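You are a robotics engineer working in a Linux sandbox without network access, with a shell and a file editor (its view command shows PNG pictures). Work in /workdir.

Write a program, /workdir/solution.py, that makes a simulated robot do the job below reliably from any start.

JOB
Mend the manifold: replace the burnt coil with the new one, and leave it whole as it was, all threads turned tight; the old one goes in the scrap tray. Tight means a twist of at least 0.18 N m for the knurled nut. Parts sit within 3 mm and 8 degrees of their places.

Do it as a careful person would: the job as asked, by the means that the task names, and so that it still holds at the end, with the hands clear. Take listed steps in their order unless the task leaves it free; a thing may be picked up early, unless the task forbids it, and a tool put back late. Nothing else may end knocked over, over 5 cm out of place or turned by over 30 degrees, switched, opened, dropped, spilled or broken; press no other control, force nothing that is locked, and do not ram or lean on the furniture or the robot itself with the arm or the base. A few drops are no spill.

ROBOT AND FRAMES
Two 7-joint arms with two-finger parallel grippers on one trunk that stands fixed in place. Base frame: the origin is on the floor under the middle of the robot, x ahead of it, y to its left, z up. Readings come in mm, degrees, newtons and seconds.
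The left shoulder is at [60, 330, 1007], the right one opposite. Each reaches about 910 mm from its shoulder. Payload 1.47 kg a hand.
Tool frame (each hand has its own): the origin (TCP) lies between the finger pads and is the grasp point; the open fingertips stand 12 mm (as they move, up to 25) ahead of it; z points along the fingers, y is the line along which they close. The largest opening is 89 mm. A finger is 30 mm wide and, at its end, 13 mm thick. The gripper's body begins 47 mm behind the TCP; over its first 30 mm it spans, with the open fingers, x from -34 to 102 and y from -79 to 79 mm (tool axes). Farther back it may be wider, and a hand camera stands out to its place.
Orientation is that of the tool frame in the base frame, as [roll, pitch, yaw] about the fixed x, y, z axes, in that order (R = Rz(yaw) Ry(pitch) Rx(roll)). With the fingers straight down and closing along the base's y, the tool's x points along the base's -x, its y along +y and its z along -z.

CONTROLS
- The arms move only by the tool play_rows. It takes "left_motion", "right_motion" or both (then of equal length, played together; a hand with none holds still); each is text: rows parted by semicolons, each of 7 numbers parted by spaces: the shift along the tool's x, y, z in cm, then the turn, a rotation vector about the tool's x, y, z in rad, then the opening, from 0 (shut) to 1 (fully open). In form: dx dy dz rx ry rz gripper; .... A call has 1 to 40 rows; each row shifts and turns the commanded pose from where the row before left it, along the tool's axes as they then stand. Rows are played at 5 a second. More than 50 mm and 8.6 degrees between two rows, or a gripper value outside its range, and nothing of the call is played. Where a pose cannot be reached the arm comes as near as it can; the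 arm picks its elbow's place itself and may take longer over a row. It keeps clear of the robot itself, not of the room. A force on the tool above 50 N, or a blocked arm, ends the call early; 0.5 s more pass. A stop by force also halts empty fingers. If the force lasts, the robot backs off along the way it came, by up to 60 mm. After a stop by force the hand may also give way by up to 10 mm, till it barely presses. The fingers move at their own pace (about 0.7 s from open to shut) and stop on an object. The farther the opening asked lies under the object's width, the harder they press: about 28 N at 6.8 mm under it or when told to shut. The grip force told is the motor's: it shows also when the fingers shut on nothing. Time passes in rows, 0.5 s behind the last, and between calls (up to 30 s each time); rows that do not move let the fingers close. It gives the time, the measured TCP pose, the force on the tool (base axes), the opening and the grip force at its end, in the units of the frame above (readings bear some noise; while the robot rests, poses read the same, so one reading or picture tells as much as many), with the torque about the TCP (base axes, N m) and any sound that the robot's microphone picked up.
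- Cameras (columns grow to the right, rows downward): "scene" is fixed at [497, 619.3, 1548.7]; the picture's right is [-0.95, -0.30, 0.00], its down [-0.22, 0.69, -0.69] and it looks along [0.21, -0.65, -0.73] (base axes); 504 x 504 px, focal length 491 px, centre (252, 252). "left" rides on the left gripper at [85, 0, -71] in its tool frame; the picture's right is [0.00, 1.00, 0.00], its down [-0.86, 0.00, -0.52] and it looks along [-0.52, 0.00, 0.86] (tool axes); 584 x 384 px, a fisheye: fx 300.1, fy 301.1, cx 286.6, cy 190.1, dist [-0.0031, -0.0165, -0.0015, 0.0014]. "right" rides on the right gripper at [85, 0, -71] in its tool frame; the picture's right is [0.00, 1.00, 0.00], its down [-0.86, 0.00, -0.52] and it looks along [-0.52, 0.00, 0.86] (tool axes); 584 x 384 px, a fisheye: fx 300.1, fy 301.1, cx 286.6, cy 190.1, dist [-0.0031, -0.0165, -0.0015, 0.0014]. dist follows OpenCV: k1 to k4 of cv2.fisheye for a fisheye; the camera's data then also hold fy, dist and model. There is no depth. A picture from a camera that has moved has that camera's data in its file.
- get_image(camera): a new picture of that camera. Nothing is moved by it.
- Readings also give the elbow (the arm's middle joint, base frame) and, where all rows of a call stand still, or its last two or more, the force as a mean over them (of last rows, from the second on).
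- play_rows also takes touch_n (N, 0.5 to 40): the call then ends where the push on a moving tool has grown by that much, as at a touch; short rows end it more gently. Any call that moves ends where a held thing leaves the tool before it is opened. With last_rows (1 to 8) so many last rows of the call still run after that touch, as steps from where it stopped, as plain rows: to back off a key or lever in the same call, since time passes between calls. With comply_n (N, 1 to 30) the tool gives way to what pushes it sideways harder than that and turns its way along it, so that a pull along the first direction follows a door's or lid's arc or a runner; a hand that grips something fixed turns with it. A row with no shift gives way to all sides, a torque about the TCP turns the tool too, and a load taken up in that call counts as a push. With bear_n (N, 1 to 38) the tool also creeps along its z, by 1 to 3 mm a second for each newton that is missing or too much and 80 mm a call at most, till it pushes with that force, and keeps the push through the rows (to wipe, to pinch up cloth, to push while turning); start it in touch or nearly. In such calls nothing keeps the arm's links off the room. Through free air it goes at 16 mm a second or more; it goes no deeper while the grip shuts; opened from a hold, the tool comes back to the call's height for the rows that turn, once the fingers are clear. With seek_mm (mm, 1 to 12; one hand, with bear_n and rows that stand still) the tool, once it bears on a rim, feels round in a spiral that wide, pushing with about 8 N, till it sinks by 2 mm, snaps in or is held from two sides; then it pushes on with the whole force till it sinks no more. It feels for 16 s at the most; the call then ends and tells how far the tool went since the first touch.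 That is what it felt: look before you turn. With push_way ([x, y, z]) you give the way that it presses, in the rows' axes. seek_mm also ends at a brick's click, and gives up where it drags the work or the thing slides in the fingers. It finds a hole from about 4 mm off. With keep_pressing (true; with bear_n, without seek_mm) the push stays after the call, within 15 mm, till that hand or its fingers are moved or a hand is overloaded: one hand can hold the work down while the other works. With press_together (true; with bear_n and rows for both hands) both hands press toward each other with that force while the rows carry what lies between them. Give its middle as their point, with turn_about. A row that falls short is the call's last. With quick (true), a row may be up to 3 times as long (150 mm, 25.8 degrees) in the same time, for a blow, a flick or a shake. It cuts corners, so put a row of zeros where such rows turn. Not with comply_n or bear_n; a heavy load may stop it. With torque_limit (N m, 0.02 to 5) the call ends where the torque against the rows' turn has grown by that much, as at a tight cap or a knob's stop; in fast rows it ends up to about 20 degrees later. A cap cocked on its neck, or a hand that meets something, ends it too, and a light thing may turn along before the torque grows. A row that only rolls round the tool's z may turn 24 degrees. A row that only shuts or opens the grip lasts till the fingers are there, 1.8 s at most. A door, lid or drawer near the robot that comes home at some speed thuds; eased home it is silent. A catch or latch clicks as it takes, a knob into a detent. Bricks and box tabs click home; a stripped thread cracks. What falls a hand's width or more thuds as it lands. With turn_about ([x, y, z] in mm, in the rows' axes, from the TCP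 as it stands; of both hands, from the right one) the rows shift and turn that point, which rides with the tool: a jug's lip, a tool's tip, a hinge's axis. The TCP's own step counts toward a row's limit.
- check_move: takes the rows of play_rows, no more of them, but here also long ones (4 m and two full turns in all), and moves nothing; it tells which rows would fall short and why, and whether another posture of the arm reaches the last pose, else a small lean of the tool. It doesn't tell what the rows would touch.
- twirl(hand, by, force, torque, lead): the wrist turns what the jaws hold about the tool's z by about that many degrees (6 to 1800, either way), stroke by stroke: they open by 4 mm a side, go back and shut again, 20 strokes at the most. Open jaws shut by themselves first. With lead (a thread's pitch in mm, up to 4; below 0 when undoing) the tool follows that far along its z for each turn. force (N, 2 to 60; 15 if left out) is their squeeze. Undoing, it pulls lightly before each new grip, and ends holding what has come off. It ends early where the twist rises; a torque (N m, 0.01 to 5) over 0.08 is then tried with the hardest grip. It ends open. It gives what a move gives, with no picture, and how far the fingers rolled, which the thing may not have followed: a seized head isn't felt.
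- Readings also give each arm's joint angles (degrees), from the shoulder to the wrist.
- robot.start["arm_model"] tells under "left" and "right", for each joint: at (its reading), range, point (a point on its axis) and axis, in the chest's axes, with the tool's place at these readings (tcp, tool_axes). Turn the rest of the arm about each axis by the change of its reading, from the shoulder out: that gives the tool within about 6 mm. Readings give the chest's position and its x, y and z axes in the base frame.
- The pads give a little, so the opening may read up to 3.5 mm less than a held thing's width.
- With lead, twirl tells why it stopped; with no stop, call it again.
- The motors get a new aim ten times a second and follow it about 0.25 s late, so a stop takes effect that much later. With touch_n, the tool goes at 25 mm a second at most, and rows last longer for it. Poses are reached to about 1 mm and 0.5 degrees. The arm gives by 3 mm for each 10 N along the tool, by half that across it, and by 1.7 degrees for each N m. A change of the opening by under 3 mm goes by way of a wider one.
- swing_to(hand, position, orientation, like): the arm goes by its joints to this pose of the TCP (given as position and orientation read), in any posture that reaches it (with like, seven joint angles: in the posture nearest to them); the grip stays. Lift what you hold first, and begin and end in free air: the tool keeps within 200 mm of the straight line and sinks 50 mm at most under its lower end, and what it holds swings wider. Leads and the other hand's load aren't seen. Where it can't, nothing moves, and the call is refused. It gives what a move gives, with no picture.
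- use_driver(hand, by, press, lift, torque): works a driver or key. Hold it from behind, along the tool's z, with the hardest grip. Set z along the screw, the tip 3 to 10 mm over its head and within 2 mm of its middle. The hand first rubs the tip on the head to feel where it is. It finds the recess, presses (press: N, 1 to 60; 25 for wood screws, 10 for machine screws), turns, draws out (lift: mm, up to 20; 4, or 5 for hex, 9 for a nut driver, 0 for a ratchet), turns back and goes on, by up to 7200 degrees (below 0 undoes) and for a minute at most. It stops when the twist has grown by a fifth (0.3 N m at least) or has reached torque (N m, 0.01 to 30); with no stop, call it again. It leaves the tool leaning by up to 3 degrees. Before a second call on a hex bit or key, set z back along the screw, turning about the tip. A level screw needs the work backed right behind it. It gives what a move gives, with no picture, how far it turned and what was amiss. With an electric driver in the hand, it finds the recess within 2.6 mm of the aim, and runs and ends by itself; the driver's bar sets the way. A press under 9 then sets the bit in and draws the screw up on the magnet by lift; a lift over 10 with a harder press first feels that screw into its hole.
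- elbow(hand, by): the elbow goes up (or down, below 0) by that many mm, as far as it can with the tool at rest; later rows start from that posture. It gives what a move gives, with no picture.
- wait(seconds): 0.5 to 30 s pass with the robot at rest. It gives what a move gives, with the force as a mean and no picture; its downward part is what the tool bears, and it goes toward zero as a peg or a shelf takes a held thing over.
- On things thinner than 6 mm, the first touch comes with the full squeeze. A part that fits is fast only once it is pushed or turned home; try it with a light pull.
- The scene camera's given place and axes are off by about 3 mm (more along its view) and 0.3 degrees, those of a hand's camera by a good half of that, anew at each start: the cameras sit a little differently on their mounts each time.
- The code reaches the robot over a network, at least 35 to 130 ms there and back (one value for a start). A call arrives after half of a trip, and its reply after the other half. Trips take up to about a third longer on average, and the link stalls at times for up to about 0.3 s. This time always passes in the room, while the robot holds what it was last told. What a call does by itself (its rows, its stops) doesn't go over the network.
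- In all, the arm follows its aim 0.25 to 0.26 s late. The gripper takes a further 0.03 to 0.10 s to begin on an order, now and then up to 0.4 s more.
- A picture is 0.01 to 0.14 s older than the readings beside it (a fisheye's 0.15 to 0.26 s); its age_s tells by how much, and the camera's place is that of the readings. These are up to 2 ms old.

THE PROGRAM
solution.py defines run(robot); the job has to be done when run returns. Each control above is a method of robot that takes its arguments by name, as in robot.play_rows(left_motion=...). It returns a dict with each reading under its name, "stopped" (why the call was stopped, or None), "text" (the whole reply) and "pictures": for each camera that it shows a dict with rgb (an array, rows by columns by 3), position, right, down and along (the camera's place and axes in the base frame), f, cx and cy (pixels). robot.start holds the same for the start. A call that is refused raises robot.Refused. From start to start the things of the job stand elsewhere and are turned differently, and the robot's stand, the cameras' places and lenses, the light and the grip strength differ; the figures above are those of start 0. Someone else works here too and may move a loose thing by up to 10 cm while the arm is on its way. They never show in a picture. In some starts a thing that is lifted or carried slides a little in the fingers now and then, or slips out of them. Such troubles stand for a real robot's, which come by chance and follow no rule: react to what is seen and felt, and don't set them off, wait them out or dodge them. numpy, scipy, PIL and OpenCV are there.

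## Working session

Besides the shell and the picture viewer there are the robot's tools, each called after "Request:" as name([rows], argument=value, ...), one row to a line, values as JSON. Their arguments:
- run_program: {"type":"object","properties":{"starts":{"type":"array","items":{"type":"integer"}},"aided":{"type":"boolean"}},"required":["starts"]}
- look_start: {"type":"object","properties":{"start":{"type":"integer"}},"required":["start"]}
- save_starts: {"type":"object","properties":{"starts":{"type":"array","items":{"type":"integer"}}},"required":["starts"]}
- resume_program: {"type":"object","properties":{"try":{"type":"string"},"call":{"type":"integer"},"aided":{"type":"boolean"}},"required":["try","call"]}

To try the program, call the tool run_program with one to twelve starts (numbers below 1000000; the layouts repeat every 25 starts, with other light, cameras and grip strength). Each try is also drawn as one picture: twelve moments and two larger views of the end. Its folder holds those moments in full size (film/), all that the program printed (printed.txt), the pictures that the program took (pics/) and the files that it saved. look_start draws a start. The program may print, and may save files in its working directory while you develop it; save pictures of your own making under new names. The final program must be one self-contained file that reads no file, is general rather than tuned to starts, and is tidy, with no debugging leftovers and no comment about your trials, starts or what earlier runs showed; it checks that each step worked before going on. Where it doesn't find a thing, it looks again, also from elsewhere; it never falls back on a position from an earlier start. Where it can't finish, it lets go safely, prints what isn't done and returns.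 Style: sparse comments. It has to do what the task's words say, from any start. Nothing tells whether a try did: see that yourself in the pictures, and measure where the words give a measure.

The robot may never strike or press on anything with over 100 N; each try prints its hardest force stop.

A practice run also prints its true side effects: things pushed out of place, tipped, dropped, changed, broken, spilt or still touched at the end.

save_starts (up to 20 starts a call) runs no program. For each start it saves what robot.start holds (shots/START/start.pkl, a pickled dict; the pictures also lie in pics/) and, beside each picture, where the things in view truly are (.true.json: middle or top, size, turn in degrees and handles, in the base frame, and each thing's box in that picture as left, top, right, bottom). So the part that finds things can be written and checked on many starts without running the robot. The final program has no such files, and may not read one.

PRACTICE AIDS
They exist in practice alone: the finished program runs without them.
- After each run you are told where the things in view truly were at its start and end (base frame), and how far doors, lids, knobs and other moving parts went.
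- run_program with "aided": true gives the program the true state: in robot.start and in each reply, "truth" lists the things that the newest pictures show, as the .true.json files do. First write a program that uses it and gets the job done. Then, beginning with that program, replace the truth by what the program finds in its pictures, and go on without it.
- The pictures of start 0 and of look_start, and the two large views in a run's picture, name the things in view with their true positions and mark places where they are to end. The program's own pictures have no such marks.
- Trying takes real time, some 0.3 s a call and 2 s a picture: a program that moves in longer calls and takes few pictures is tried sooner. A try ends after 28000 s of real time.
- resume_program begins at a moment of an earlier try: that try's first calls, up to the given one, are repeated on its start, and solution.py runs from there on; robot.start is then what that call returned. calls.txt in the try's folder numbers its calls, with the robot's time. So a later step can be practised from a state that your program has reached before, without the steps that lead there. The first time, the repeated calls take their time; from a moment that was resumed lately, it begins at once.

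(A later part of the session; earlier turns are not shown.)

```bash
cd /workdir; cat src/d_arm.py src/e_bench.py
```

```text
# Arms

class Trouble(Exception):
    """A step went wrong in a way that may be mended."""


class Arm:
    """One arm with its hand and camera. `aim` follows the pose that the rows have commanded."""
    FULL = 88.7

    def __init__(self, robot, name, readings):
        self.robot, self.name, self.readings = robot, name, readings
        self.side = 1 if name == 'left' else -1
        self.shoulder = np.array([60, 330 * self.side, 1007])
        self.home = downward((560, 580 * self.side, 1070), -90 * self.side)
        self.mount = np.zeros(6)
        self.grip = min(self.opening / self.FULL, 1)
        self.load = self.width = None
        self.aim, self.samples = self.pose, 1

    def read(self, key):
        return self.readings[f'{self.name}_{key}']

    @property
    def pose(self):
        pose = shift(*self.read('position'))
        pose[:3, :3] = Rotation.from_euler('xyz', self.read('orientation'), degrees=True).as_matrix()
        return pose

    @property
    def opening(self):
        return self.read('gripper_width')

    @property
    def wrist(self):
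        """The last joint's angle, growing with the hand's yaw."""
        return self.side * self.read('joint angles')[6]

    @property
    def contorted(self):
        angles = self.read('joint angles')
        return max(abs(angles[0]), abs(angles[2])) > 125

    def bearing(self, pose):
        return heading(pose[:3, 3] - 247 * pose[:3, 2] - self.shoulder)

    def twist(self, pose):
        """About what `wrist` would be at that pose."""
        return wrap(heading(pose[:3, 1]) + 90 - self.bearing(pose))

    def spare(self, pose):
        """The reach that is left at that pose."""
        out = pose[:3, 3] - 247 * pose[:3, 2] - self.shoulder
        axial = out @ pose[:3, 2]
        return 648 - np.hypot(axial, norm(out - axial * pose[:3, 2]) - 76)

    def capped(self, pose, lowest):
        """That pose, sunk as far as the reach demands but not under that height."""
        while self.spare(pose) < 2 and pose[2, 3] >= lowest + 1:
            pose = raised(pose, -min(max(2 - self.spare(pose), 1), pose[2, 3] - lowest))
        return pose

    def drawn_in(self, pose):
        """That pose, moved toward the shoulder as far as the reach demands."""
        while self.spare(pose) < 4:
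            pose = shift(*3 * unit(self.shoulder - pose[:3, 3])[:2]) @ pose
        return pose

    def reaches(self, pose):
        return abs(self.twist(pose)) < 125 and min(self.spare(pose), self.spare(raised(pose, 32))) > 4

    def way(self, start, goal, step=35):
        """Poses along a straight line; the hand turns the way that its wrist allows."""
        def yaw(pose):
            return self.wrist + wrap(self.twist(pose) - self.wrist) + self.bearing(pose)

        swing = self.twist(goal) + self.bearing(goal) - yaw(start)
        if gap(start, goal)[1] < 20:
            swing = 0
        rest = Rotation.from_matrix((inv(turn(z=swing) @ start) @ goal)[:3, :3]).as_rotvec(degrees=True)
        count = int(max(gap(start, goal)[0] / step, (abs(swing) + norm(rest)) / 8.4)) + 1
        poses = []
        for t in np.arange(1, count + 1) / count:
            poses.append(turn(z=swing * t) @ start @ turn(*rest * t))
            poses[-1][:3, 3] = (1 - t) * start[:3, 3] + t * goal[:3, 3]
        return poses

    def play(self, poses, **options):
        """Goes through the poses; tells whether a stop that was asked for ended the way."""
        for first in range(0, len(poses), 40):
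            rows, aim = [], self.aim
            for pose in poses[first:first + 40]:
                step, aim = inv(aim) @ pose, pose
                row = [*step[:3, 3] / 10, *Rotation.from_matrix(step[:3, :3]).as_rotvec(), self.grip]
                rows.append(' '.join(f'{value:.5f}' for value in row))
            reply = self.robot.play_rows(**{f'{self.name}_motion': '; '.join(rows)}, **options)
            self.readings.update(reply)
            self.aim, stop = aim, reply['stopped'] or ''
            astray = max(gap(self.aim, self.pose)) > 7
            if stop or astray or 'out of reach' in reply['text'] or 'bear_n' in options:
                self.aim, self.samples = self.pose, 1
            if self.load and self.opening < self.width - 7:
                thing, self.load = self.load, None
                thing.lose(self.pose @ thing.held)
                raise Trouble(f'the {thing.name} slipped out of the fingers')
            if 'asked' in stop:
                return True
            if (stop or astray) and 'bear_n' not in options:
                raise Trouble(f'the {self.name} arm was held up: {stop or "out of reach"}')
        return False

    def follow(self, poses):
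        """Moves through free air, which also shows where `aim` truly is."""
        self.play(poses)
        self.samples = min(self.samples + 1, 5)
        error = inv(self.aim) @ self.pose
        six = np.r_[error[:3, 3], Rotation.from_matrix(error[:3, :3]).as_rotvec(degrees=True)]
        self.aim = self.aim @ nudge(six / self.samples)

    def move(self, goal, step=35):
        self.follow(self.way(self.aim, goal, step))

    def swing_home(self):
        """Goes home by the joints, into the plain posture with the elbow up."""
        like = [-self.side * self.bearing(self.home), 30, 0, 80, 0, 80, self.side * self.twist(self.home)]
        orientation = Rotation.from_matrix(self.home[:3, :3]).as_euler('xyz', degrees=True)
        with contextlib.suppress(self.robot.Refused):
            self.readings.update(self.robot.swing_to(hand=self.name, position=self.home[:3, 3].tolist(),
                                                     orientation=orientation.tolist(), like=like))
        self.aim, self.samples = self.pose, 1
        if gap(self.aim, self.home)[0] > 30:
            self.move(self.home)

    def rise(self, by, step=20):
        self.move(self.capped(raised(self.aim, by), self.aim[2, 3]), step)

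    def probe(self, by, force=3.0):
        """Goes straight up (down, below 0) until a touch; tells whether there was one."""
        start, samples = self.aim, self.samples
        touched = self.play(self.way(start, raised(start, by), 4), touch_n=force)
        if touched:
            self.aim, self.samples = raised(start, self.pose[2, 3] - start[2, 3]), min(samples, 2)
        return touched

    def roll(self, angle, rise=0.0, pace=23, **options):
        """Turns the hand about its fingers' axis; positive is anticlockwise from above."""
        count = int(abs(angle) / pace) + 1
        steps = np.arange(1, count + 1) / count
        return self.play([self.aim @ shift(z=-rise * t) @ turn(z=-angle * t) for t in steps], **options)

    def open(self, width):
        self.load, self.grip = None, min(width / self.FULL, 1)
        self.play([self.aim])

    def shut(self):
        self.grip = 0
        self.play([self.aim])
        return self.opening

    def hold(self, thing, held):
        self.load, self.width = thing, self.opening
        thing.held, thing.bias = held, np.eye(4)

    def torque(self, samples=4):
        """The mean twist against a clockwise turn."""
        values = [self.read('ft_torque')[2]]
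        while len(values) < samples:
            self.readings.update(self.robot.wait(seconds=0.5))
            values.append(self.read('ft_torque')[2])
        return np.mean(values)

    def look(self):
        self.play([self.aim])
        picture = self.robot.get_image(camera=self.name)['pictures'][self.name]
        return View(picture, self.mount, self.opening)


# The bench: where things are, and how to get at them

ON_TABLE = [15, 15, 0, 0, 0, 20]
ANYWHERE = [8, 8, 8, 20, 20, 20]
ATTITUDES = [turn(z=toward) @ turn(y=tip) @ turn(z=yaw) for tip in (0, 30, 60, 90)
             for toward in range(0, 360 if tip else 1, 45) for yaw in range(0, 180, 15)]
HOVER = 70


class Bench:
    def __init__(self, robot):
        self.robot = robot
        readings = dict(robot.start)
        self.arms = [Arm(robot, name, readings) for name in ('left', 'right')]
        self.hood, self.nut, self.tray = Hood(), Nut(), Tray()
        self.old, self.new = BurntCoil('burnt coil', 'brown'), Coil('new coil', 'blue')
        self.things = [self.hood, self.nut, self.tray, self.old, self.new]
        self.arm = self.manifold = self.stem = self.surface = self.room = None
        self.failed = []

    @property
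    def table(self):
        return self.manifold[2, 3]

    def place(self, height):
        """The pose at that height on the stem that is worked on."""
        return self.manifold @ shift(self.stem * STEM_PITCH, 0, height)

    def on_stem(self, thing):
        if thing.pose is None or self.stem is None:
            return False
        local = apply(inv(self.place(0)) @ thing.pose, thing.centre)
        return norm(local[:2]) < 4 and tilt(thing.pose) < 20 and thing.pose[2, 3] < self.table + STEM_TIP

    def other(self, arm):
        return self.arms[arm is self.arms[0]]

    def scene(self):
        return View(self.robot.get_image(camera='scene')['pictures']['scene'], np.zeros(6))

    # Free space

    def footprint(self, half_length, half_width):
        local = apply(inv(self.manifold), Ground.POINTS)
        return (np.abs(local[..., 0]) < half_length) & (np.abs(local[..., 1]) < half_width)

    def map_table(self, views):
        """Marks the bare mat; whatever else lies on or behind it counts as tall."""
        seen = np.max([Ground.colour(view, 'mat', self.table)[0] for view in views], axis=0) > 0.5
        known = (Ground.blur(seen.astype(np.float32), 4) > 0.5) | self.footprint(130, 75)
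        known |= Ground.distance(Ground.spots(views, 'red', self.table + 20, 55) > 0.3) < 15
        self.surface = Ground.distance(Ground.distance(known) > 30) > 30
        low = self.surface | (~np.maximum.accumulate(self.surface, 1) & self.surface.any(1)[:, None])
        self.room = Ground.distance(~low) - Ground.distance(low)

    def clearance(self, points, ignored=None):
        """How near the points come to anything but the table."""
        height = points[:, 2] - self.table
        # The instruction card leans back, which leaves a little room at need.
        room, leant = sample(self.room, Ground.cells(np.array([points, points - np.outer(height, (0.45, 0, 0))])))
        room = np.maximum(room + 0.3 * np.maximum(height - 100, 0), 0.15 * leant)
        least = np.where(height < 300, room, 99).min()
        solids = [(thing.pose, thing.boxes) for thing in self.things
                  if thing.pose is not None and thing.held is None and thing is not ignored]
        for pose, boxes in solids + [(self.manifold, manifold_boxes([self.stem]))]:
            local = apply(inv(pose), points)
            local = local[np.all((local > boxes.min((0, 1)) - 30) & (local < boxes.max((0, 1)) + 30), 1)]
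            out = np.maximum(boxes[:, :1] - local, local - boxes[:, 1:])
            least = (norm(np.maximum(out, 0), axis=-1) + np.minimum(out.max(-1), 0)).min(initial=least)
        return least

    def lifted(self, arm, pose):
        """That pose, raised until the hand and its load are well clear, or as far as it helps."""
        points, wanted = hand_points(round(arm.opening)), 18
        if arm.load:
            points, wanted = np.vstack([points, apply(arm.load.held, arm.load.points)]), 26
        tried = []
        for height in np.arange(pose[2, 3], max(self.table + 330, pose[2, 3] + 1), 6):
            higher = arm.capped(raised(pose, height - pose[2, 3]), pose[2, 3])
            placed = apply(higher, points)
            tried.append((min(self.clearance(placed), placed[:, 2].min() - self.table), higher))
            if tried[-1][0] > wanted or higher[2, 3] < height - 1:
                break
        most = max(room for room, _ in tried)
        return tried[-1][1] if most < 0 else next(pose for room, pose in tried if room > most - 1)

    def travel(self, arm, goal):
        """Goes to the goal over whatever is between, no higher than it takes."""
        if goal is not arm.home:
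            self.go_home(self.other(arm))
        if self.room is None:
            return arm.move(goal)
        line = [arm.aim, *map(arm.drawn_in, arm.way(arm.aim, goal, 24)[:-1]), goal]
        heights = np.array([self.lifted(arm, pose)[2, 3] for pose in line])
        heights = np.minimum(np.maximum.accumulate(heights), np.maximum.accumulate(heights[::-1])[::-1])
        apart = np.maximum(np.abs(np.subtract.outer(*[np.arange(len(line))] * 2)) - 1, 0)
        way = [arm.capped(raised(pose, height - pose[2, 3]), pose[2, 3])
               for pose, height in zip(line, (heights - 22 * apart).max(1))]
        poses = arm.way(arm.aim, way[0], 25)
        for pose in way[1:]:
            poses += arm.way(poses[-1], pose, 40)
        if gap(way[-1], goal)[0] > 1:
            poses += [way[-1]] + arm.way(way[-1], goal, 25)
        arm.follow(poses)

    def go_home(self, arm):
        if gap(arm.aim, arm.home)[0] > 30:
            self.travel(arm, arm.home)

    # Finding things

    def views_round(self, arm, point, height):
        """Pictures from over the point, with the hand turned three ways."""
        views, middle = [], heading(self.manifold[:3, 1])
        poses = [arm.drawn_in(downward((*point[:2], self.table + height), middle + by))
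                 for by in range(0, 360, 90)]
        poses = sorted((pose for pose in poses if abs(arm.twist(pose)) < 135), key=arm.twist)
        for pose in poses[::-1] if arm.wrist > 0 else poses:
            self.travel(arm, pose if self.room is None else self.lifted(arm, pose))
            views.append(arm.look())
        return views

    def in_view(self, pose, view):
        """Whether the line of sight to that place on the table passes the manifold by."""
        line = apply(inv(self.manifold), np.linspace(raised(pose, 12)[:3, 3], view.given[:3, 3], 200))
        return not any(np.all((line > low) & (line < high), 1).any() for low, high in manifold_boxes())

    def find(self, thing, views, around=None):
        """Looks for a thing that stands upright on the table; returns its pose, if any."""
        height, radius = self.table + thing.centre[2] + 2, thing.patch
        score = Ground.spots(views, thing.colour, height, radius)
        score *= (Ground.distance(self.surface) < 10) & ~self.footprint(100, 45)
        if around is not None:
            score *= norm(Ground.POINTS[..., :2] - around[:2, 3], axis=-1) < 170
        for _ in range(6):
            point, strength = Ground.peak(score)
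            if strength < 0.12:
                break
            distance = norm(Ground.POINTS - point, axis=-1)
            score *= distance > 1.5 * radius
            patch = Ground.POINTS[distance < 3 * radius] + height * UP
            inner = distance[distance < 3 * radius] < 1.8 * radius
            colours = [view.shows(thing.colour, patch[None])[0][0] for view in views]
            view, seen = max(zip(views, colours), key=lambda item: (
                (item[1][inner].mean() - item[1][~inner].mean()) * item[0].magnification(patch[0])))
< truncated lines 325-357 >
...round.spots([view], thing.colour, height, thing.patch) for height in heights]
                        for view in views], axis=0)
        scores = (each[-2] + 0.5 * each[-3]) * (Ground.distance(self.surface) < 20)
        for _ in range(3):
            level, row, column = np.unravel_index(np.argmax(scores), scores.shape)
            if scores[level, row, column] < 0.12:
                return
            point = Ground.POINTS[row, column]
            scores *= norm(Ground.POINTS - point, axis=-1) > 2.5 * thing.patch
            yield point + heights[level] * UP

    def recognise(self, thing, views, point):
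        """Fits the thing near that point, however it lies; returns its pose, if it is there."""
        for reach in (3 * thing.patch, 2 * thing.patch):
            grid = block(point - reach, point + reach, reach / 12)
            inside = np.prod([view.shows(thing.colour, grid[None])[0][0] + 0.05 for view in views], 0)
            point = np.average(grid, 0, inside ** 2)
        offset = shift(*-thing.centre)
        guesses = [shift(*point) @ attitude @ offset for attitude in ATTITUDES]
        pose, _ = best_fit(thing.parts[:1], guesses, views, ANYWHERE, shift(*point), 6)
        core = pose @ inv(offset)
        guesses = [core @ twin @ offset for twin in thing.twins]
        pose, share = best_fit(thing.parts, guesses, views, ANYWHERE, core, 12)
        if tilt(pose) < 6:
            floor = self.table if pose[2, 3] < self.table + 2.5 else pose[2, 3]
            pose, share = fit(thing.parts, levelled(pose, floor), views, thing.spread(ON_TABLE), (4, 3, 2))
        distinct = np.mean([thing.parts[0].stands_out(pose, view) for view in views])
        return pose if share * distinct > 0.2 and thing.lowest(pose) > self.table - 8 else None

    def locate(self, thing):
        """Looks for a thing that has gone, from one place after another; tells whether it had to."""
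        if thing.pose is not None:
            return False
        places = [self.manifold @ shift(x) for x in (0, -330, 330)]
        for around in places if thing.last is None else [thing.last] + places:
            arm = self.watcher(around[:3, 3])
            views = self.views_round(arm, around[:3, 3], 250) + [self.scene()]
            for point in self.sightings(thing, self.hide_decoys(views)):
                height = max(point[2] - self.table + 90, 2 * thing.radius + 40)
                near = self.hide_decoys(self.views_round(self.watcher(point), point, height))
                pose = self.recognise(thing, near, point)
                if pose is not None:
                    thing.pose = pose if thing.last is None else thing.as_last(pose)
                    return True
                self.dislodge(point)
        raise Trouble(f'the {thing.name} is nowhere to be seen')

    def watcher(self, point):
        """The arm whose camera gets over that point, opened out of the view."""
        arm = min(self.arms, key=lambda arm: max(norm((point - arm.shoulder)[:2]), 700) - (arm is self.arm))
        arm.open(arm.FULL)
        return arm

    def fit_load(self, arm, guess):
        """Fits the held thing in a new picture; its pose is in the tool frame."""
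        thing, view = arm.load, arm.look()
        pad = arm.pose @ shift(z=14)
        guess, spread = arm.pose @ guess, thing.spread([thing.play, 0.7, 8, 0.7, 8, 1.5])
        pose, share = fit(thing.parts, guess, [view], spread, (4, 3, 2), pivot=pad)
        if share < 0.7:
            slides = [pad @ shift(x, 0, z) @ turn(y=pitch) @ inv(pad) @ guess
                      for x in range(-thing.play, thing.play + 1, 4)
                      for z in range(-12, 13, 4) for pitch in range(-20, 21, 10)]
            slid, slid_share = best_fit(thing.parts, slides, [view], spread, pad)
            if slid_share > share + 0.05:
                pose, share = slid, slid_share
        return inv(arm.pose) @ (pose if share > 0.3 else guess)

    def check_hold(self, arm):
        """Sees where the load sits in the fingers now; tells how far it has slid."""
        thing = arm.load
        before, thing.held = thing.held, self.fit_load(arm, thing.held @ inv(thing.bias)) @ thing.bias
        return norm(apply(thing.held, thing.points) - apply(before, thing.points), axis=1).max()

    # Picking up and putting down

    def best(self, arm, options, thing):
        """Of (tool pose, cost, opening) options, the cheapest one in reach and with room for the hand."""
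        rated = []
        for tool, cost, opening in options:
            if arm.reaches(tool):
                cost += 0.02 * (abs(arm.twist(tool) - arm.wrist) + abs(arm.twist(tool)))
                cost += max(4 - arm.spare(raised(tool, HOVER)), 0)
                cost += 25 * sum(max(gap(tool, other)) < 12 for other in self.failed)
                rated.append((cost, tool, opening))
        least, choice = np.inf, None
        for cost, tool, opening in sorted(rated, key=lambda item: item[0]):
            if cost > least:
                break
            points = apply(tool, hand_points(round(opening)))
            room = min(self.clearance(points, thing), 18)
            if room > 2 and points[:, 2].min() > self.table - 1:
                cost += 9 * (np.sqrt(18) - np.sqrt(room))
                if cost < least:
                    least, choice = cost, (tool, opening)
        return choice

    @staticmethod
    def grasps(thing, ready):
        """Ways to take hold of the thing as it lies; `ready` keeps to those it can be fitted with."""
        variants = [(0, 0)] if ready and len(thing.leans) == 1 else list(itertools.product((0, 7, -7), (0, 4)))
        floor = thing.lowest(thing.pose)
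        grips = [(0, *grip) for grip in thing.grips]
        if thing.length and not ready:
            grips += [(90, yaw, thing.length, 80 if thing.sided else 20) for yaw in (0, 180)]
        for (roll, yaw, width, cost), lean in itertools.product(grips, thing.leans if ready else ANY_LEAN):
            centred = thing.pose @ shift(*thing.centre) @ turn(x=roll) @ downward((0, 0, 0), yaw, lean)
            if not handy(centred):
                continue
            cost += 0.4 * abs(lean if thing.sided and not roll else leaning(centred)) + 20 * abs(centred[2, 1])
            for ahead, higher in variants:
                tool = raised(centred @ shift(thing.grip_offset[0] + ahead, 0, -14), thing.grip_offset[1] + higher)
                tips = apply(tool, tip_points(width))
                tool = raised(tool, max(floor + 1.5 - tips[:, 2].min(), 0))
                too_deep = thing.deepest - apply(inv(thing.pose), tips)[:, 2].min()
                tool = shift(*max(too_deep, 0) * thing.pose[:3, 2]) @ tool
                yield tool, cost + 1.4 * abs(ahead) + 2 * higher, width + GRASP_ROOM

    def grasp(self, arm, thing, tool, width, watch):
        """Comes down on the thing from above, takes hold and lifts it free."""
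        axis = (inv(thing.pose) @ tool)[:3, 1]
        arm.move(raised(tool, 32))
        blocked = arm.probe(-32) and arm.pose[2, 3] > tool[2, 3] + 2.5
        if blocked or (watch and self.sight(arm, thing) > 5) or abs(arm.shut() - width) > 4:
            self.failed.append(tool)
            thing.lose()
            raise Trouble(f'the fingers missed the {thing.name}')
        # The pads square the thing and draw it to their middle.
        held = inv(arm.pose) @ thing.pose
        core, squaring = apply(held, thing.centre), np.cross(held[:3, :3] @ axis, (0, 1, 0))
        arm.hold(thing, shift(*core * [1, 0, 1]) @ turn(*np.degrees(squaring)) @ shift(*-core) @ held)
        thing.bias = inv(self.fit_load(arm, thing.held)) @ thing.held
        if self.clearance(apply(thing.pose, thing.points)) < 10:
            arm.rise(max(self.table + STEM_TIP + 10 - thing.lowest(thing.pose), 15), 11)
            self.check_hold(arm)

    def choose_grasp(self, arm, thing):
        """The hand, the tool pose, the opening and whether the thing is then ready for use."""
        for hand, ready in [(arm, True), (arm, False), (self.other(arm), False)]:
            plan = self.best(hand, self.grasps(thing, ready), thing)
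            if plan:
                return hand, *plan, ready
        return None

    def dislodge(self, point):
        """If the point is in a gap between two valves, runs one finger through it to the back."""
        arm, (x, y, _) = self.arm, apply(inv(self.manifold), point)
        if self.stem is None or abs(y) > 22 or abs(abs(x) - STEM_PITCH / 2) > 16:
            return False
        arm.open(70)
        tips = np.sign(x) * (STEM_PITCH / 2 + 8 + arm.opening / 2), -48, SEAT - 4
        self.travel(arm, raised(self.manifold @ downward(tips, -90, 15) @ shift(z=-fingertip(70)), 55))
        arm.probe(-55)
        arm.play(arm.way(arm.aim, shift(*68 * self.manifold[:3, 1]) @ arm.aim, 3), touch_n=10)
        arm.rise(80)
        return True

    def drag(self, arm, thing):
        """Draws a thing that the fingers cannot get round into the open, by pressing on its top."""
        points, yaws = apply(thing.pose, thing.points), range(0, 360, 15)
        top = np.r_[apply(thing.pose, thing.centre)[:2], points[:, 2].max()]
        options = [(downward(top, yaw, lean) @ shift(11, aside, -fingertip(0)), lean + abs(aside), 0)
                   for yaw in yaws for lean in (0, 15, 30) for aside in (-5, 0, 5)]
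        plan = self.best(arm, options, thing)
        if plan is None:
            raise Trouble(f'the {thing.name} cannot be got at')
        way = max((turn(z=yaw)[:3, 0] for yaw in yaws), key=lambda way: sum(
            min(self.clearance(points + far * way + 4 * UP, thing), 25) for far in (5, 10, 20, 40)))
        arm.shut()
        self.travel(arm, raised(plan[0], 40))
        if arm.probe(-55):
            arm.play(arm.way(arm.aim, shift(*40 * way) @ arm.aim, 4), bear_n=4)
        arm.rise(100)

    def fetch(self, arm, thing):
        """Takes a thing in that hand; one that lies awkwardly is first set down better."""
        for _ in range(10):
            watch = not self.locate(thing) and not self.on_stem(thing)
            choice = self.choose_grasp(arm, thing)
            if choice is None:
                try:
                    if not self.dislodge(apply(thing.pose, thing.centre)):
                        self.drag(self.watcher(thing.pose[:3, 3]), thing)
                finally:
                    thing.lose()
                break
            hand, tool, opening, ready = choice
            grip = inv(thing.pose) @ tool
            hand.open(opening)
            self.travel(hand, hand.capped(raised(tool, HOVER), tool[2, 3]))
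            if watch and self.sight(hand, thing) > 5:
                continue
            self.grasp(hand, thing, thing.pose @ grip, opening - GRASP_ROOM, watch)
            if ready:
                return
            self.park(hand, arm)
        raise Trouble(f'the {thing.name} could not be taken up')

    @staticmethod
    def lowered(arm, tool, floor):
        """That tool pose, raised or sunk until the load or the fingers rest on the floor."""
        tips = apply(tool, tip_points(arm.opening))[:, 2].min()
        return raised(tool, floor - min(arm.load.lowest(tool @ arm.load.held), tips))

    def placings(self, arm, point, any_face=False):
        """Ways to put the load there; one that is not upright is turned toward it by whole faces."""
        thing = arm.load
        over = shift(*-thing.centre) @ inv(thing.held)
        if abs(over[2, 1]) > 0.7:
            over, any_face = turn(x=90) @ over, True
        over = turn(z=90 - heading(over[:3, 1])) @ over
        outward = heading(point - arm.shoulder)
        for pitch in ANY_LEAN:
            short = abs(wrap(pitch, 90))
            width, _, height = np.ptp(apply(turn(y=pitch - wrap(pitch, 90)) @ over @ thing.held, thing.points), axis=0)
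            if short > 0.6 * heading((height, width)) or not handy(turn(y=pitch) @ over):
                continue
            faces = 0 if any_face else round(abs(pitch) / 90)
            for by in range(-180, 180, 15):
                yaw = heading(arm.aim[:3, 1]) - 90 + by
                tool = self.lowered(arm, shift(*point) @ turn(z=yaw) @ turn(y=pitch) @ over, point[2])
                top_out = np.sin(np.radians(pitch)) * np.cos(np.radians(yaw - outward))
                cost = 0.08 * abs(by) + 1.5 * short + 0.1 * abs(leaning(tool))
                yield tool, cost + (120 * faces + 30 * top_out if faces else 0), arm.opening + 16

    def release(self, arm, floor=None, rise=HOVER):
        """Lets go; a thing that may topple has to be looked for again."""
        thing = arm.load
        pose = arm.pose @ thing.held
        if tilt(pose) < 12 and floor is not None:
            thing.pose, thing.held = levelled(pose, floor), None
        else:
            thing.lose(pose)
        arm.open(arm.opening + 16)
        arm.rise(rise)

    def set_down(self, arm, tool, floor):
        """Lowers the load from over that tool pose; lets go only if it stands on that floor."""
        self.travel(arm, raised(tool, 32))
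        touched = arm.probe(-50)
        self.check_hold(arm)
        stands = touched and abs(self.lowered(arm, arm.pose, floor)[2, 3] - arm.pose[2, 3]) < 8
        if stands:
            self.release(arm, floor)
        return stands

    def free_places(self, arm, taker):
        """Places on the mat for the load, the best first."""
        thing, busy = arm.load, self.footprint(125, 70)
        for other in self.things:
            if other is not thing and other.pose is not None:
                busy |= norm(Ground.POINTS[..., :2] - other.pose[:2, 3], axis=-1) < other.radius
        edge, others = Ground.distance(~self.surface) - thing.radius, Ground.distance(busy) - thing.radius
        wanted = 130 if thing is self.hood else 55
        score = np.minimum(np.minimum(self.room - thing.radius, others), wanted)
        score = np.where((edge > 10) & (others > 20), score, -np.inf)
        score += 1.5 * np.minimum(edge, 40) + 0.3 * np.minimum(edge, 180)
        score -= 0.15 * norm(Ground.POINTS[..., :2] - arm.aim[:2, 3], axis=-1)
        for hand in (arm, taker):
            score[norm(Ground.POINTS[..., :2] - hand.shoulder[:2], axis=-1) > 670] = -np.inf
        while np.isfinite(score.max()):
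            point, _ = Ground.peak(score)
            score[norm(Ground.POINTS - point, axis=-1) < 60] = -np.inf
            yield point + self.table * UP

    def park(self, arm, taker=None):
        """Puts the load on a free part of the mat, where the taker's hand can get it back."""
        thing = arm.load
        plans = (self.best(arm, self.placings(arm, point), thing) for point in self.free_places(arm, taker or arm))
        for tool, _ in itertools.islice(filter(None, plans), 2):
            if self.set_down(arm, tool, self.table):
                return
        raise Trouble(f'the {thing.name} could not be set down')
```

```bash
cd /workdir; cat src/a_head.py src/c_models.py; cat dev/debug.py
```

```text
"""Replaces the burnt coil of the valve manifold and closes the manifold up again.

Lengths are in mm and angles in degrees. A pose is a 4 x 4 matrix in the base frame;
a thing's own origin lies in the middle of its underside.
"""
import contextlib
import functools
import itertools

import cv2
import numpy as np
from numpy.linalg import inv, norm
from scipy.optimize import least_squares
from scipy.spatial import ConvexHull
from scipy.spatial.transform import Rotation

UP = np.array([0.0, 0.0, 1.0])


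# Geometry

def shift(x=0.0, y=0.0, z=0.0):
    pose = np.eye(4)
    pose[:3, 3] = x, y, z
    return pose


def turn(x=0.0, y=0.0, z=0.0):
    pose = np.eye(4)
    pose[:3, :3] = Rotation.from_rotvec([x, y, z], degrees=True).as_matrix()
    return pose


def nudge(six):
    return shift(*six[:3]) @ turn(*six[3:])


def raised(pose, by):
    return shift(z=by) @ pose


def downward(position, yaw, lean=0.0):
    """Tool pose with the fingers down; a lean tips them toward the camera's side."""
    return shift(*position) @ turn(z=yaw) @ turn(y=180 + lean)


def apply(pose, points):
    return np.asarray(points, float) @ pose[:3, :3].T + pose[:3, 3]


def heading(vector):
    return np.degrees(np.arctan2(vector[1], vector[0]))


def tilt(pose):
    return np.degrees(np.arccos(np.clip(pose[2, 2], -1, 1)))


def leaning(tool):
    """The lean of a tool pose, as `downward` takes it."""
    return np.degrees(np.arctan2(tool[2, 0], -tool[2, 2]))


def levelled(pose, height):
    return shift(*pose[:2, 3], height) @ turn(z=heading(pose[:3, 0]))


def aligned(pose, like):
    """The pose, or the same turned half round, whichever faces more like the other."""
    return pose if pose[:3, 0] @ like[:3, 0] >= 0 else pose @ turn(z=180)


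def wrap(angle, period=360):
    return (angle + period / 2) % period - period / 2


def gap(a, b):
    """Distance and angle between two poses."""
    angle = Rotation.from_matrix(a[:3, :3].T @ b[:3, :3]).magnitude()
    return norm(a[:3, 3] - b[:3, 3]), np.degrees(angle)


def unit(vectors):
    return vectors / np.maximum(norm(vectors, axis=-1, keepdims=True), 1e-9)


def rounded(length, width, radius, z, per_corner=4):
    """Corners of a level rectangle with round corners, anticlockwise."""
    corners = []
    for k, (sx, sy) in enumerate([(1, 1), (-1, 1), (-1, -1), (1, -1)]):
        for a in (k + (np.arange(per_corner) + 0.5) / per_corner) * np.pi / 2:
            r = radius / np.cos(np.pi / 4 / per_corner)
            corners.append([sx * (length / 2 - radius) + r * np.cos(a),
                            sy * (width / 2 - radius) + r * np.sin(a), z])
    return np.array(corners)


def circle(diameter, z):
    return rounded(diameter, diameter, diameter / 2, z, 6)


def along(starts, ends, spacing):
    """Points spread over line segments, with the segments' directions."""
    counts = np.ceil(norm(ends - starts, axis=1) / spacing).astype(int)
    owner = np.repeat(np.arange(len(starts)), counts)
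    part = (np.arange(len(owner)) - (np.cumsum(counts) - counts)[owner] + 0.5) / counts[owner]
    span = (ends - starts)[owner]
    return starts[owner] + span * part[:, None], unit(span)


def block(low, high, spacing):
    """Points that fill a box, its faces included."""
    axes = [np.linspace(a, b, int(np.ceil((b - a) / spacing)) + 1) for a, b in zip(low, high)]
    return np.stack(np.meshgrid(*axes), -1).reshape(-1, 3)


# The things of the job and the hand

STEM_PITCH = 58
SEAT = 56           # a coil's underside above the table
COIL_HEIGHT = 32
NUT_HEIGHT = 13
STEM_TIP = 100
THREAD_PITCH = 1.25
HOOD_SEAT = 24
HOOD_ROOF = 87
TRAY_FLOOR = 4

HAND_CAMERA = shift(85, 0, -71) @ turn(y=-31) @ turn(z=90)
MOUNT_SPREAD = np.array([2, 2, 2, 0.2, 0.2, 0.2])
GRASP_ROOM = 22     # by which the fingers open wider than a thing
ANY_LEAN = range(-180, 180, 5)


def fingertip(opening):
    """How far the fingertips stand ahead of the TCP."""
    return np.interp(opening, [0, 26, 45, 58, 70, 89], [25, 25, 24, 22, 19, 12.5])


HAND_BOXES = [((-34, -50, -77), (34, 50, -47)), ((-42, -56, -150), (42, 56, -77)),
              ((-12, -79, -90), (12, 79, -47)), ((34, -18, -120), (108, 18, -56)),
              ((-57, -25, -128), (-42, 25, -82)), ((-55, -55, -300), (55, 55, -150))]


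def finger_boxes(opening):
    """Pads and links as (low, high) corners in the tool frame."""
    half, tip = opening / 2, fingertip(opening)
    boxes = []
    for x, inner, outer, back, front in [(15, half, half + 8, tip - 40, tip),
                                         (15, half + 6, half + 14, tip - 40, tip - 13),
                                         (16, half + 6, half + 30, -47, tip - 44)]:
        boxes += [((-x, inner, back), (x, outer, front)), ((-x, -outer, back), (x, -inner, front))]
    return boxes


def tip_points(opening):
    return [(x, y * (opening / 2 + 4), fingertip(opening)) for x in (-15, 15) for y in (-1, 1)]


@functools.lru_cache(None)
def hand_points(opening):
    fingers = [block(*box, 9) for box in finger_boxes(opening)]
    return np.vstack(fingers + [block(*box, 19) for box in HAND_BOXES])


def handy(tool):
    """Whether the hand's body and camera stay above the fingertips."""
    return -28 <= leaning(tool) <= 55 and abs(tool[2, 1]) < 0.55


def coil_body(colour, at=(0, 0, 0)):
    return Solid(colour, rounded(26, 34, 3, 0) + at, rounded(26, 34, 3, COIL_HEIGHT) + at)


def coil_model(colour):
    return [coil_body(colour), Ring(colour, circle(17, COIL_HEIGHT), filled=False),
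            Ring('dark', circle(9.6, COIL_HEIGHT)), Ring('dark', circle(9.6, 0), -1)]


def nut_model(colour, at=(0, 0, 0)):
    top = circle(23.6, NUT_HEIGHT) + at
    return [Solid(colour, circle(25, 0.6) + at, circle(24.6, NUT_HEIGHT - 1) + at, top),
            Ring(colour, top), Ring('dark', circle(8.5, NUT_HEIGHT) + at)]


def hood_model(at=(0, 0, 0)):
    return [Solid('dark', rounded(58, 18, 3, 88) + at, rounded(58, 18, 3, 111) + at),
            Frame('pale', rounded(188, 68, 4, 87.5) + at, 1.7)]


PORT_BOX = (62, 45, 0), (79, 80, 20)


def coil_box(x=0, z=0):
    return (x - 13, -17, z), (x + 13, 17, z + COIL_HEIGHT)


def nut_box(x=0, z=0):
    return (x - 13, -13, z), (x + 13, 13, z + NUT_HEIGHT)


def manifold_boxes(empty=()):
    """The base with its feet and ports, the valves, the stems and what sits on them."""
    boxes = [((-103, -45, 0), (103, 45, 27)), ((-125, -38, 0), (125, 38, 5)),
             ((-78, -58, 0), (78, -45, 20)), PORT_BOX]
    for stem in (-1, 0, 1):
        x = stem * STEM_PITCH
        boxes += [((x - 17, -23, 0), (x + 17, 23, SEAT)), ((x - 4, -4, 0), (x + 4, 4, STEM_TIP))]
        if stem not in empty:
            boxes += [coil_box(x, SEAT), nut_box(x, SEAT + COIL_HEIGHT)]
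    return np.array(boxes, float)


def walls(length, width, height, thickness):
    x, y = length / 2, width / 2
    return [((-x, -y, 0), (x, thickness - y, height)), ((-x, y - thickness, 0), (x, y, height)),
            ((-x, -y, 0), (thickness - x, y, height)), ((x - thickness, -y, 0), (x, y, height))]


def manifold_model(hood=False, empty=()):
    """The nuts and the sound coils, without those on the stems in `empty`."""
    parts = hood_model((0, 0, HOOD_SEAT)) if hood else []
    for stem in {-1, 0, 1} - set(empty):
        parts += nut_model('brass', (stem * STEM_PITCH, 0, SEAT + COIL_HEIGHT))
        parts.append(coil_body('blue', (stem * STEM_PITCH, 0, SEAT)))
    return parts


class Thing:
    """A loose thing. Its first part is its core: what is seen from afar, and gripped."""
    grips = []                  # tool yaw against the thing, width between the pads, cost
    length = None               # between its ends, if it can be gripped by them
    grip_offset = 0, 0          # of the pads from the core's middle: toward the camera, upward
    deepest = -np.inf           # height in the thing that the fingertips have to stay over
    leans = [0]                 # of the tool against the thing, with which it can be fitted
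    play = 12                   # by which it may slide across the fingers
    twins = [np.eye(4)]         # turns that leave the core's outline nearly as it is
    round = False
    sided = True                # it matters which end is up

    def __init__(self, name, parts, boxes, patch):
        self.name, self.parts, self.boxes = name, parts, np.array(boxes, float)
        self.colour, self.patch = parts[0].colour, patch
        self.centre = (parts[0].corners.min(0) + parts[0].corners.max(0)) / 2
        self.points = np.vstack([block(low, high, 13) for low, high in self.boxes])
        self.radius = norm(self.points[:, :2], axis=1).max()
        self.pose = self.last = None
        self.held = None            # its pose in the tool frame
        self.bias = np.eye(4)       # from its fitted pose in the fingers to the true one

    def spread(self, six):
        return [*six[:5], 0 if self.round else six[5]]

    def lowest(self, pose):
        return apply(pose, self.points)[:, 2].min()

    def as_last(self, pose):
        """Of the poses that look like that one, the nearest to the last known."""
        return aligned(pose, self.last)

    def lose(self, near=None):
        self.last = next(pose for pose in (near, self.pose, self.last) if pose is not None)
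        self.pose = self.held = None


class Coil(Thing):
    grips = [(90, 26, 0), (270, 26, 0), (0, 34, 10), (180, 34, 10)]
    length = COIL_HEIGHT
    grip_offset = 0, 8
    leans = range(0, 31, 5)
    twins = [nudge([0, 0, 0, *axis]) @ turn(z=yaw) for yaw in (0, 90)
             for axis in [(0, 0, 0), (180, 0, 0), (90, 0, 0), (-90, 0, 0), (0, 90, 0), (0, -90, 0)]]

    def __init__(self, name, colour):
        super().__init__(name, coil_model(colour), [coil_box()], 18)


class BurntCoil(Coil):
    leans = ANY_LEAN
    sided = False


class Nut(Thing):
    grips = [(yaw, 26, 0) for yaw in range(0, 360, 20)]
    length = NUT_HEIGHT
    grip_offset = 0, 5.7
    play = 0                    # so small a thing's distance from the camera shows poorly
    twins = [np.eye(4), turn(x=180)]
    round = True

    def __init__(self):
        super().__init__('nut', nut_model('shiny'), [nut_box()], 13)
        self.points = self.parts[0].corners

    def flipped(self, pose):
        return pose @ shift(*self.centre) @ turn(x=180) @ shift(*-self.centre)

    def as_last(self, pose):
        return pose if pose[:3, 2] @ self.last[:3, 2] > -0.3 else self.flipped(pose)


class Hood(Thing):
    grips = [(0, 18, 0), (180, 18, 0), (90, 58, 40), (270, 58, 40)]
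    grip_offset = 5, 3.5
    deepest = HOOD_ROOF + 4
    twins = [turn(x=roll) for roll in range(0, 360, 10)]

    def __init__(self):
        roof, handle = ((-95.5, -35.5, 85), (95.5, 35.5, 89)), ((-29, -9, 89), (29, 9, 111))
        super().__init__('hood', hood_model(), walls(191, 71, 89, 3) + [roof, handle], 14)


class Tray(Thing):
    def __init__(self):
        body = Solid('red', rounded(130, 100, 8, 0), rounded(130, 100, 8, 35), spacing=5)
        super().__init__('tray', [body], walls(130, 100, 35, 7), 55)


# ---- development wrapper ----
import json as _json, pickle as _pickle, os as _os, time as _time, functools as _ft, traceback as _tb, glob as _glob
np.set_printoptions(precision=2, suppress=True, linewidth=200)
_S = {'n': 0, 't': 0, 'truth': None, 'pic': '', 'depth': 0}
def _p(p): return 'None' if p is None else '(%.1f %.1f %.1f y%.1f t%.1f)' % (*p[:3, 3], heading(p[:3, 0]), tilt(p))
def _f(v):
    if isinstance(v, np.ndarray) and v.shape == (4, 4): return _p(v)
    if isinstance(v, (Thing, Arm)): return v.name
    if isinstance(v, (float, np.floating)): return '%.2f' % v
    if isinstance(v, tuple): return '(' + ' '.join(map(_f, v)) + ')'
    if isinstance(v, (list, range, View)): return '.'
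    return str(v)[:60]
def _log(*a):
    _S['log'].write('%4d %6.1f ' % (_S['n'], _S['t']) + '  ' * _S['depth'] + ' '.join(map(str, a)) + '\n'); _S['log'].flush()
class _Robot:
    def __init__(s, robot, old, upto):
        s.robot, s.old, s.upto, s.Refused = robot, old, upto, robot.Refused
        s.start = old[0][2] if old else robot.start
        s.out = open('replies.pkl', 'wb'); s.save('start', {}, s.start)
    def save(s, name, kw, r):
        r = dict(r); r['pictures'] = {c: {**p, 'rgb': cv2.imencode('.png', np.asarray(p['rgb']))[1]} for c, p in r.get('pictures', {}).items()}
        _pickle.dump((name, kw, r), s.out); s.out.flush()
    def __getattr__(s, name):
        def call(**kw):
            _S['n'] += 1
            if _S['n'] <= s.upto:
                n, k, r = s.old[_S['n']]
                if n != name: raise RuntimeError('replay diverged at %d: %s vs %s' % (_S['n'], n, name))
            else:
                try: r = _S.get('hook', lambda f, name, kw: f(**kw))(getattr(s.robot, name), name, kw)
                except s.Refused as e:
                    print(_S['n'], 'REFUSED', name, str(e)[:150]); _log('REFUSED', name, e); _S['n'] -= 1; raise
            s.save(name, kw, r)
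            _S['t'] = r.get('time', _S['t'])
            if name == 'get_image':
                _S['truth'] = r.get('truth')
                _log('IMG', kw['camera'])
            elif name != 'check_move':
                h = 'right' if 'right_motion' in kw else 'left'
                ex = [l for l in r['text'].split('\n') if not l.startswith(('right_', 'chest', 'left_', 'time', 'left joints', 'stopped', 'stops so'))]
                rows = kw.get(h + '_motion', '')
                _log('>', h[0], rows.count(';') + 1, {k: v for k, v in kw.items() if 'motion' not in k and k != 'push_way'} or '', r[h + '_position'], 'j7', r[h + '_joint angles'][6], 'F', r.get(h + '_mean force', r[h + '_ft_force']), 'tz', r[h + '_ft_torque'][2], 'w', r[h + '_gripper_width'], r[h + '_grasp_force'],
                     (r['stopped'] or '').split('; the commanded')[0].replace('the force on the tool changed by as much as was asked', 'TOUCH')[:200], ex or '')
            return r
        return call
def _load(f):
    out = []
    with open(f, 'rb') as h:
        while True:
            try: n, k, r = _pickle.load(h)
            except EOFError: return out
            for p in r['pictures'].values(): p['rgb'] = cv2.imdecode(p['rgb'], -1)
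            out.append((n, k, r))
_TN = {'nut': 'knurled nut', 'hood': 'clear hood', 'tray': 'scrap tray'}
def _cmp(thing, pose):
    if not _S['truth'] or pose is None: return ''
    c = apply(pose, (thing.points.max(0) + thing.points.min(0)) / 2)
    ts = [t for t in _S['truth'] if t['name'] == _TN.get(thing.name, thing.name) and 'centre' in t]
    if not ts: return 'not in truth'
    t = min(ts, key=lambda t: norm(c - t['centre']))
    return 'ERR %s yaw %.1f tilt %.1f/%s' % (c - t['centre'], wrap(heading(pose[:3, 0]) - t['yaw'], 180) if thing.name != 'nut' else 0, tilt(pose), t['tilt'])
def _wrapm(cls, name):
    f = getattr(cls, name)
    @_ft.wraps(f)
    def g(self, *a, **k):
        _log(name, *map(_f, a)); _S['depth'] += 1
        try: r = f(self, *a, **k)
        except Trouble as e:
            if not hasattr(e, 'told'): e.told = 1; _log('TROUBLE', e); print('%d %.0fs TROUBLE %s' % (_S['n'], _S['t'], str(e)[:90]))
            raise
        finally: _S['depth'] -= 1
        ex = ''
        if name == 'check_hold' and a[0].load:
            t = a[0].load; ex = '%s held %s %s' % (t.name, _p(turn(y=180) @ t.held), _cmp(t, a[0].pose @ t.held))
        if name in ('sight', 'check_seated') or (name == 'locate' and r):
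            t = [x for x in a if isinstance(x, Thing)][0]; ex = '%s %s %s' % (t.name, _p(t.pose), _cmp(t, t.pose))
            if name == 'locate': print('  found', ex)
        if name in ('find', 'recognise'): ex = '%s %s' % (a[0].name, _cmp(a[0], r))
        if name in ('survey', 'feel_height', 'inspect'): ex = 'M %s mount %s' % (_p(self.manifold), self.arm.mount)
        if (r is not None and r is not False) or ex: _log('=', name, _f(r), ex)
        return r
    setattr(cls, name, g)
for _c in (Bench, Job):
    for _n, _v in list(vars(_c).items()):
        if callable(_v) and not isinstance(_v, staticmethod) and _n not in ('__init__', 'other', 'scene', 'footprint', 'clearance', 'best', 'lowered', 'place', 'over_nut', 'attempt', 'run', 'first_views', 'fit_load', 'grasps', 'on_stem', 'lifted', 'in_view', 'hide_decoys', 'sightings', 'placings', 'free_places', 'go_home', 'watcher', 'views_round', 'standing') and not _n.startswith('_'): _wrapm(_c, _n)
_fit, _bfit = fit, best_fit
def fit(parts, pose, views, *a, **k):
    r = _fit(parts, pose, views, *a, **k)
    if not _S.get('inbest'): _log('fit', _p(r[0]), '%.2f' % r[1])
    return r
def best_fit(*a, **k):
    _S['inbest'] = 1; r = _bfit(*a, **k); _S['inbest'] = 0; _log('bestfit', _p(r[0]), '%.2f' % r[1]); return r
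def _save(job):
    st = dict(n=_S['n'], step=_S['step'], job={k: getattr(job, k) for k in ('manifold', 'stem', 'surface', 'room', 'failed')}, arm=job.arm and job.arm.name,
              arms=[{**{k: getattr(a, k) for k in ('mount', 'aim', 'grip', 'width', 'samples')}, 'load': a.load and a.load.name} for a in job.arms],
              things=[{k: getattr(t, k) for k in ('pose', 'last', 'held', 'bias')} for t in job.things])
    import zlib
    with open('states.pkl', 'ab') as h: _pickle.dump((_S['n'], zlib.compress(_pickle.dumps(st))), h)
    _log('STATE', _S['step'])
def _restore(job, run, n):
    import zlib
    st = None
    with open('/workdir/runs/%s/states.pkl' % run, 'rb') as h:
        while True:
            try: k, z = _pickle.load(h)
            except EOFError: break
            if k == n: st = _pickle.loads(zlib.decompress(z))
    vars(job).update(st['job']); job.arm = job.arms[st['arm'] == 'right']
    for t, d in zip(job.things, st['things']): vars(t).update(d)
    for a, d in zip(job.arms, st['arms']):
        vars(a).update(d); a.load = next((t for t in job.things if t.name == d['load']), None)
    _S['n'] = n; _S['from'] = st['step']
_S['step'] = -1; _S['from'] = None
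_at0, _ms0 = Job.attempt, Job.make_safe
def _at1(self, step):
    _S['step'] += 1
    if _S['from'] is not None:
        if _S['step'] < _S['from']: return None
        if _S['step'] == _S['from']: _S.get('on_resume', Job.make_safe)(self)
    if _S['step'] > _S.get('until', 99) and step != self.stand_back: return 'skipped'
    _save(self); return _at0(self, step)
def _ms1(self): _save(self); return _ms0(self)
Job.attempt, Job.make_safe = _at1, _ms1
def run(robot, resume=RESUME):
    _S['log'] = open('log.txt', 'w')
    _S['job'] = job = Job(_Robot(robot, [], 0))
    if resume: _restore(job, *resume)
    job.run()
    print('calls %d time %.0f cpu %.0f' % (_S['n'], _S['t'], _time.process_time()))
_vi = View.__init__
def _vinit(self, *a, **k): _vi(self, *a, **k); self.n = _S['n']
View.__init__ = _vinit
def _case(name):
    f = getattr(Bench, name)
    def g(self, thing, views, *a):
        with open('cases.pkl', 'ab') as h:
            _pickle.dump(dict(kind=name, thing=thing.name, views=[(v.n, v.mount.copy()) for v in views], args=a, M=self.manifold, stem=self.stem, surface=np.packbits(self.surface), poses={t.name: t.pose for t in self.things}), h)
        return f(self, thing, views, *a)
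    setattr(Bench, name, g)
_case('sightings'); _case('recognise')
```

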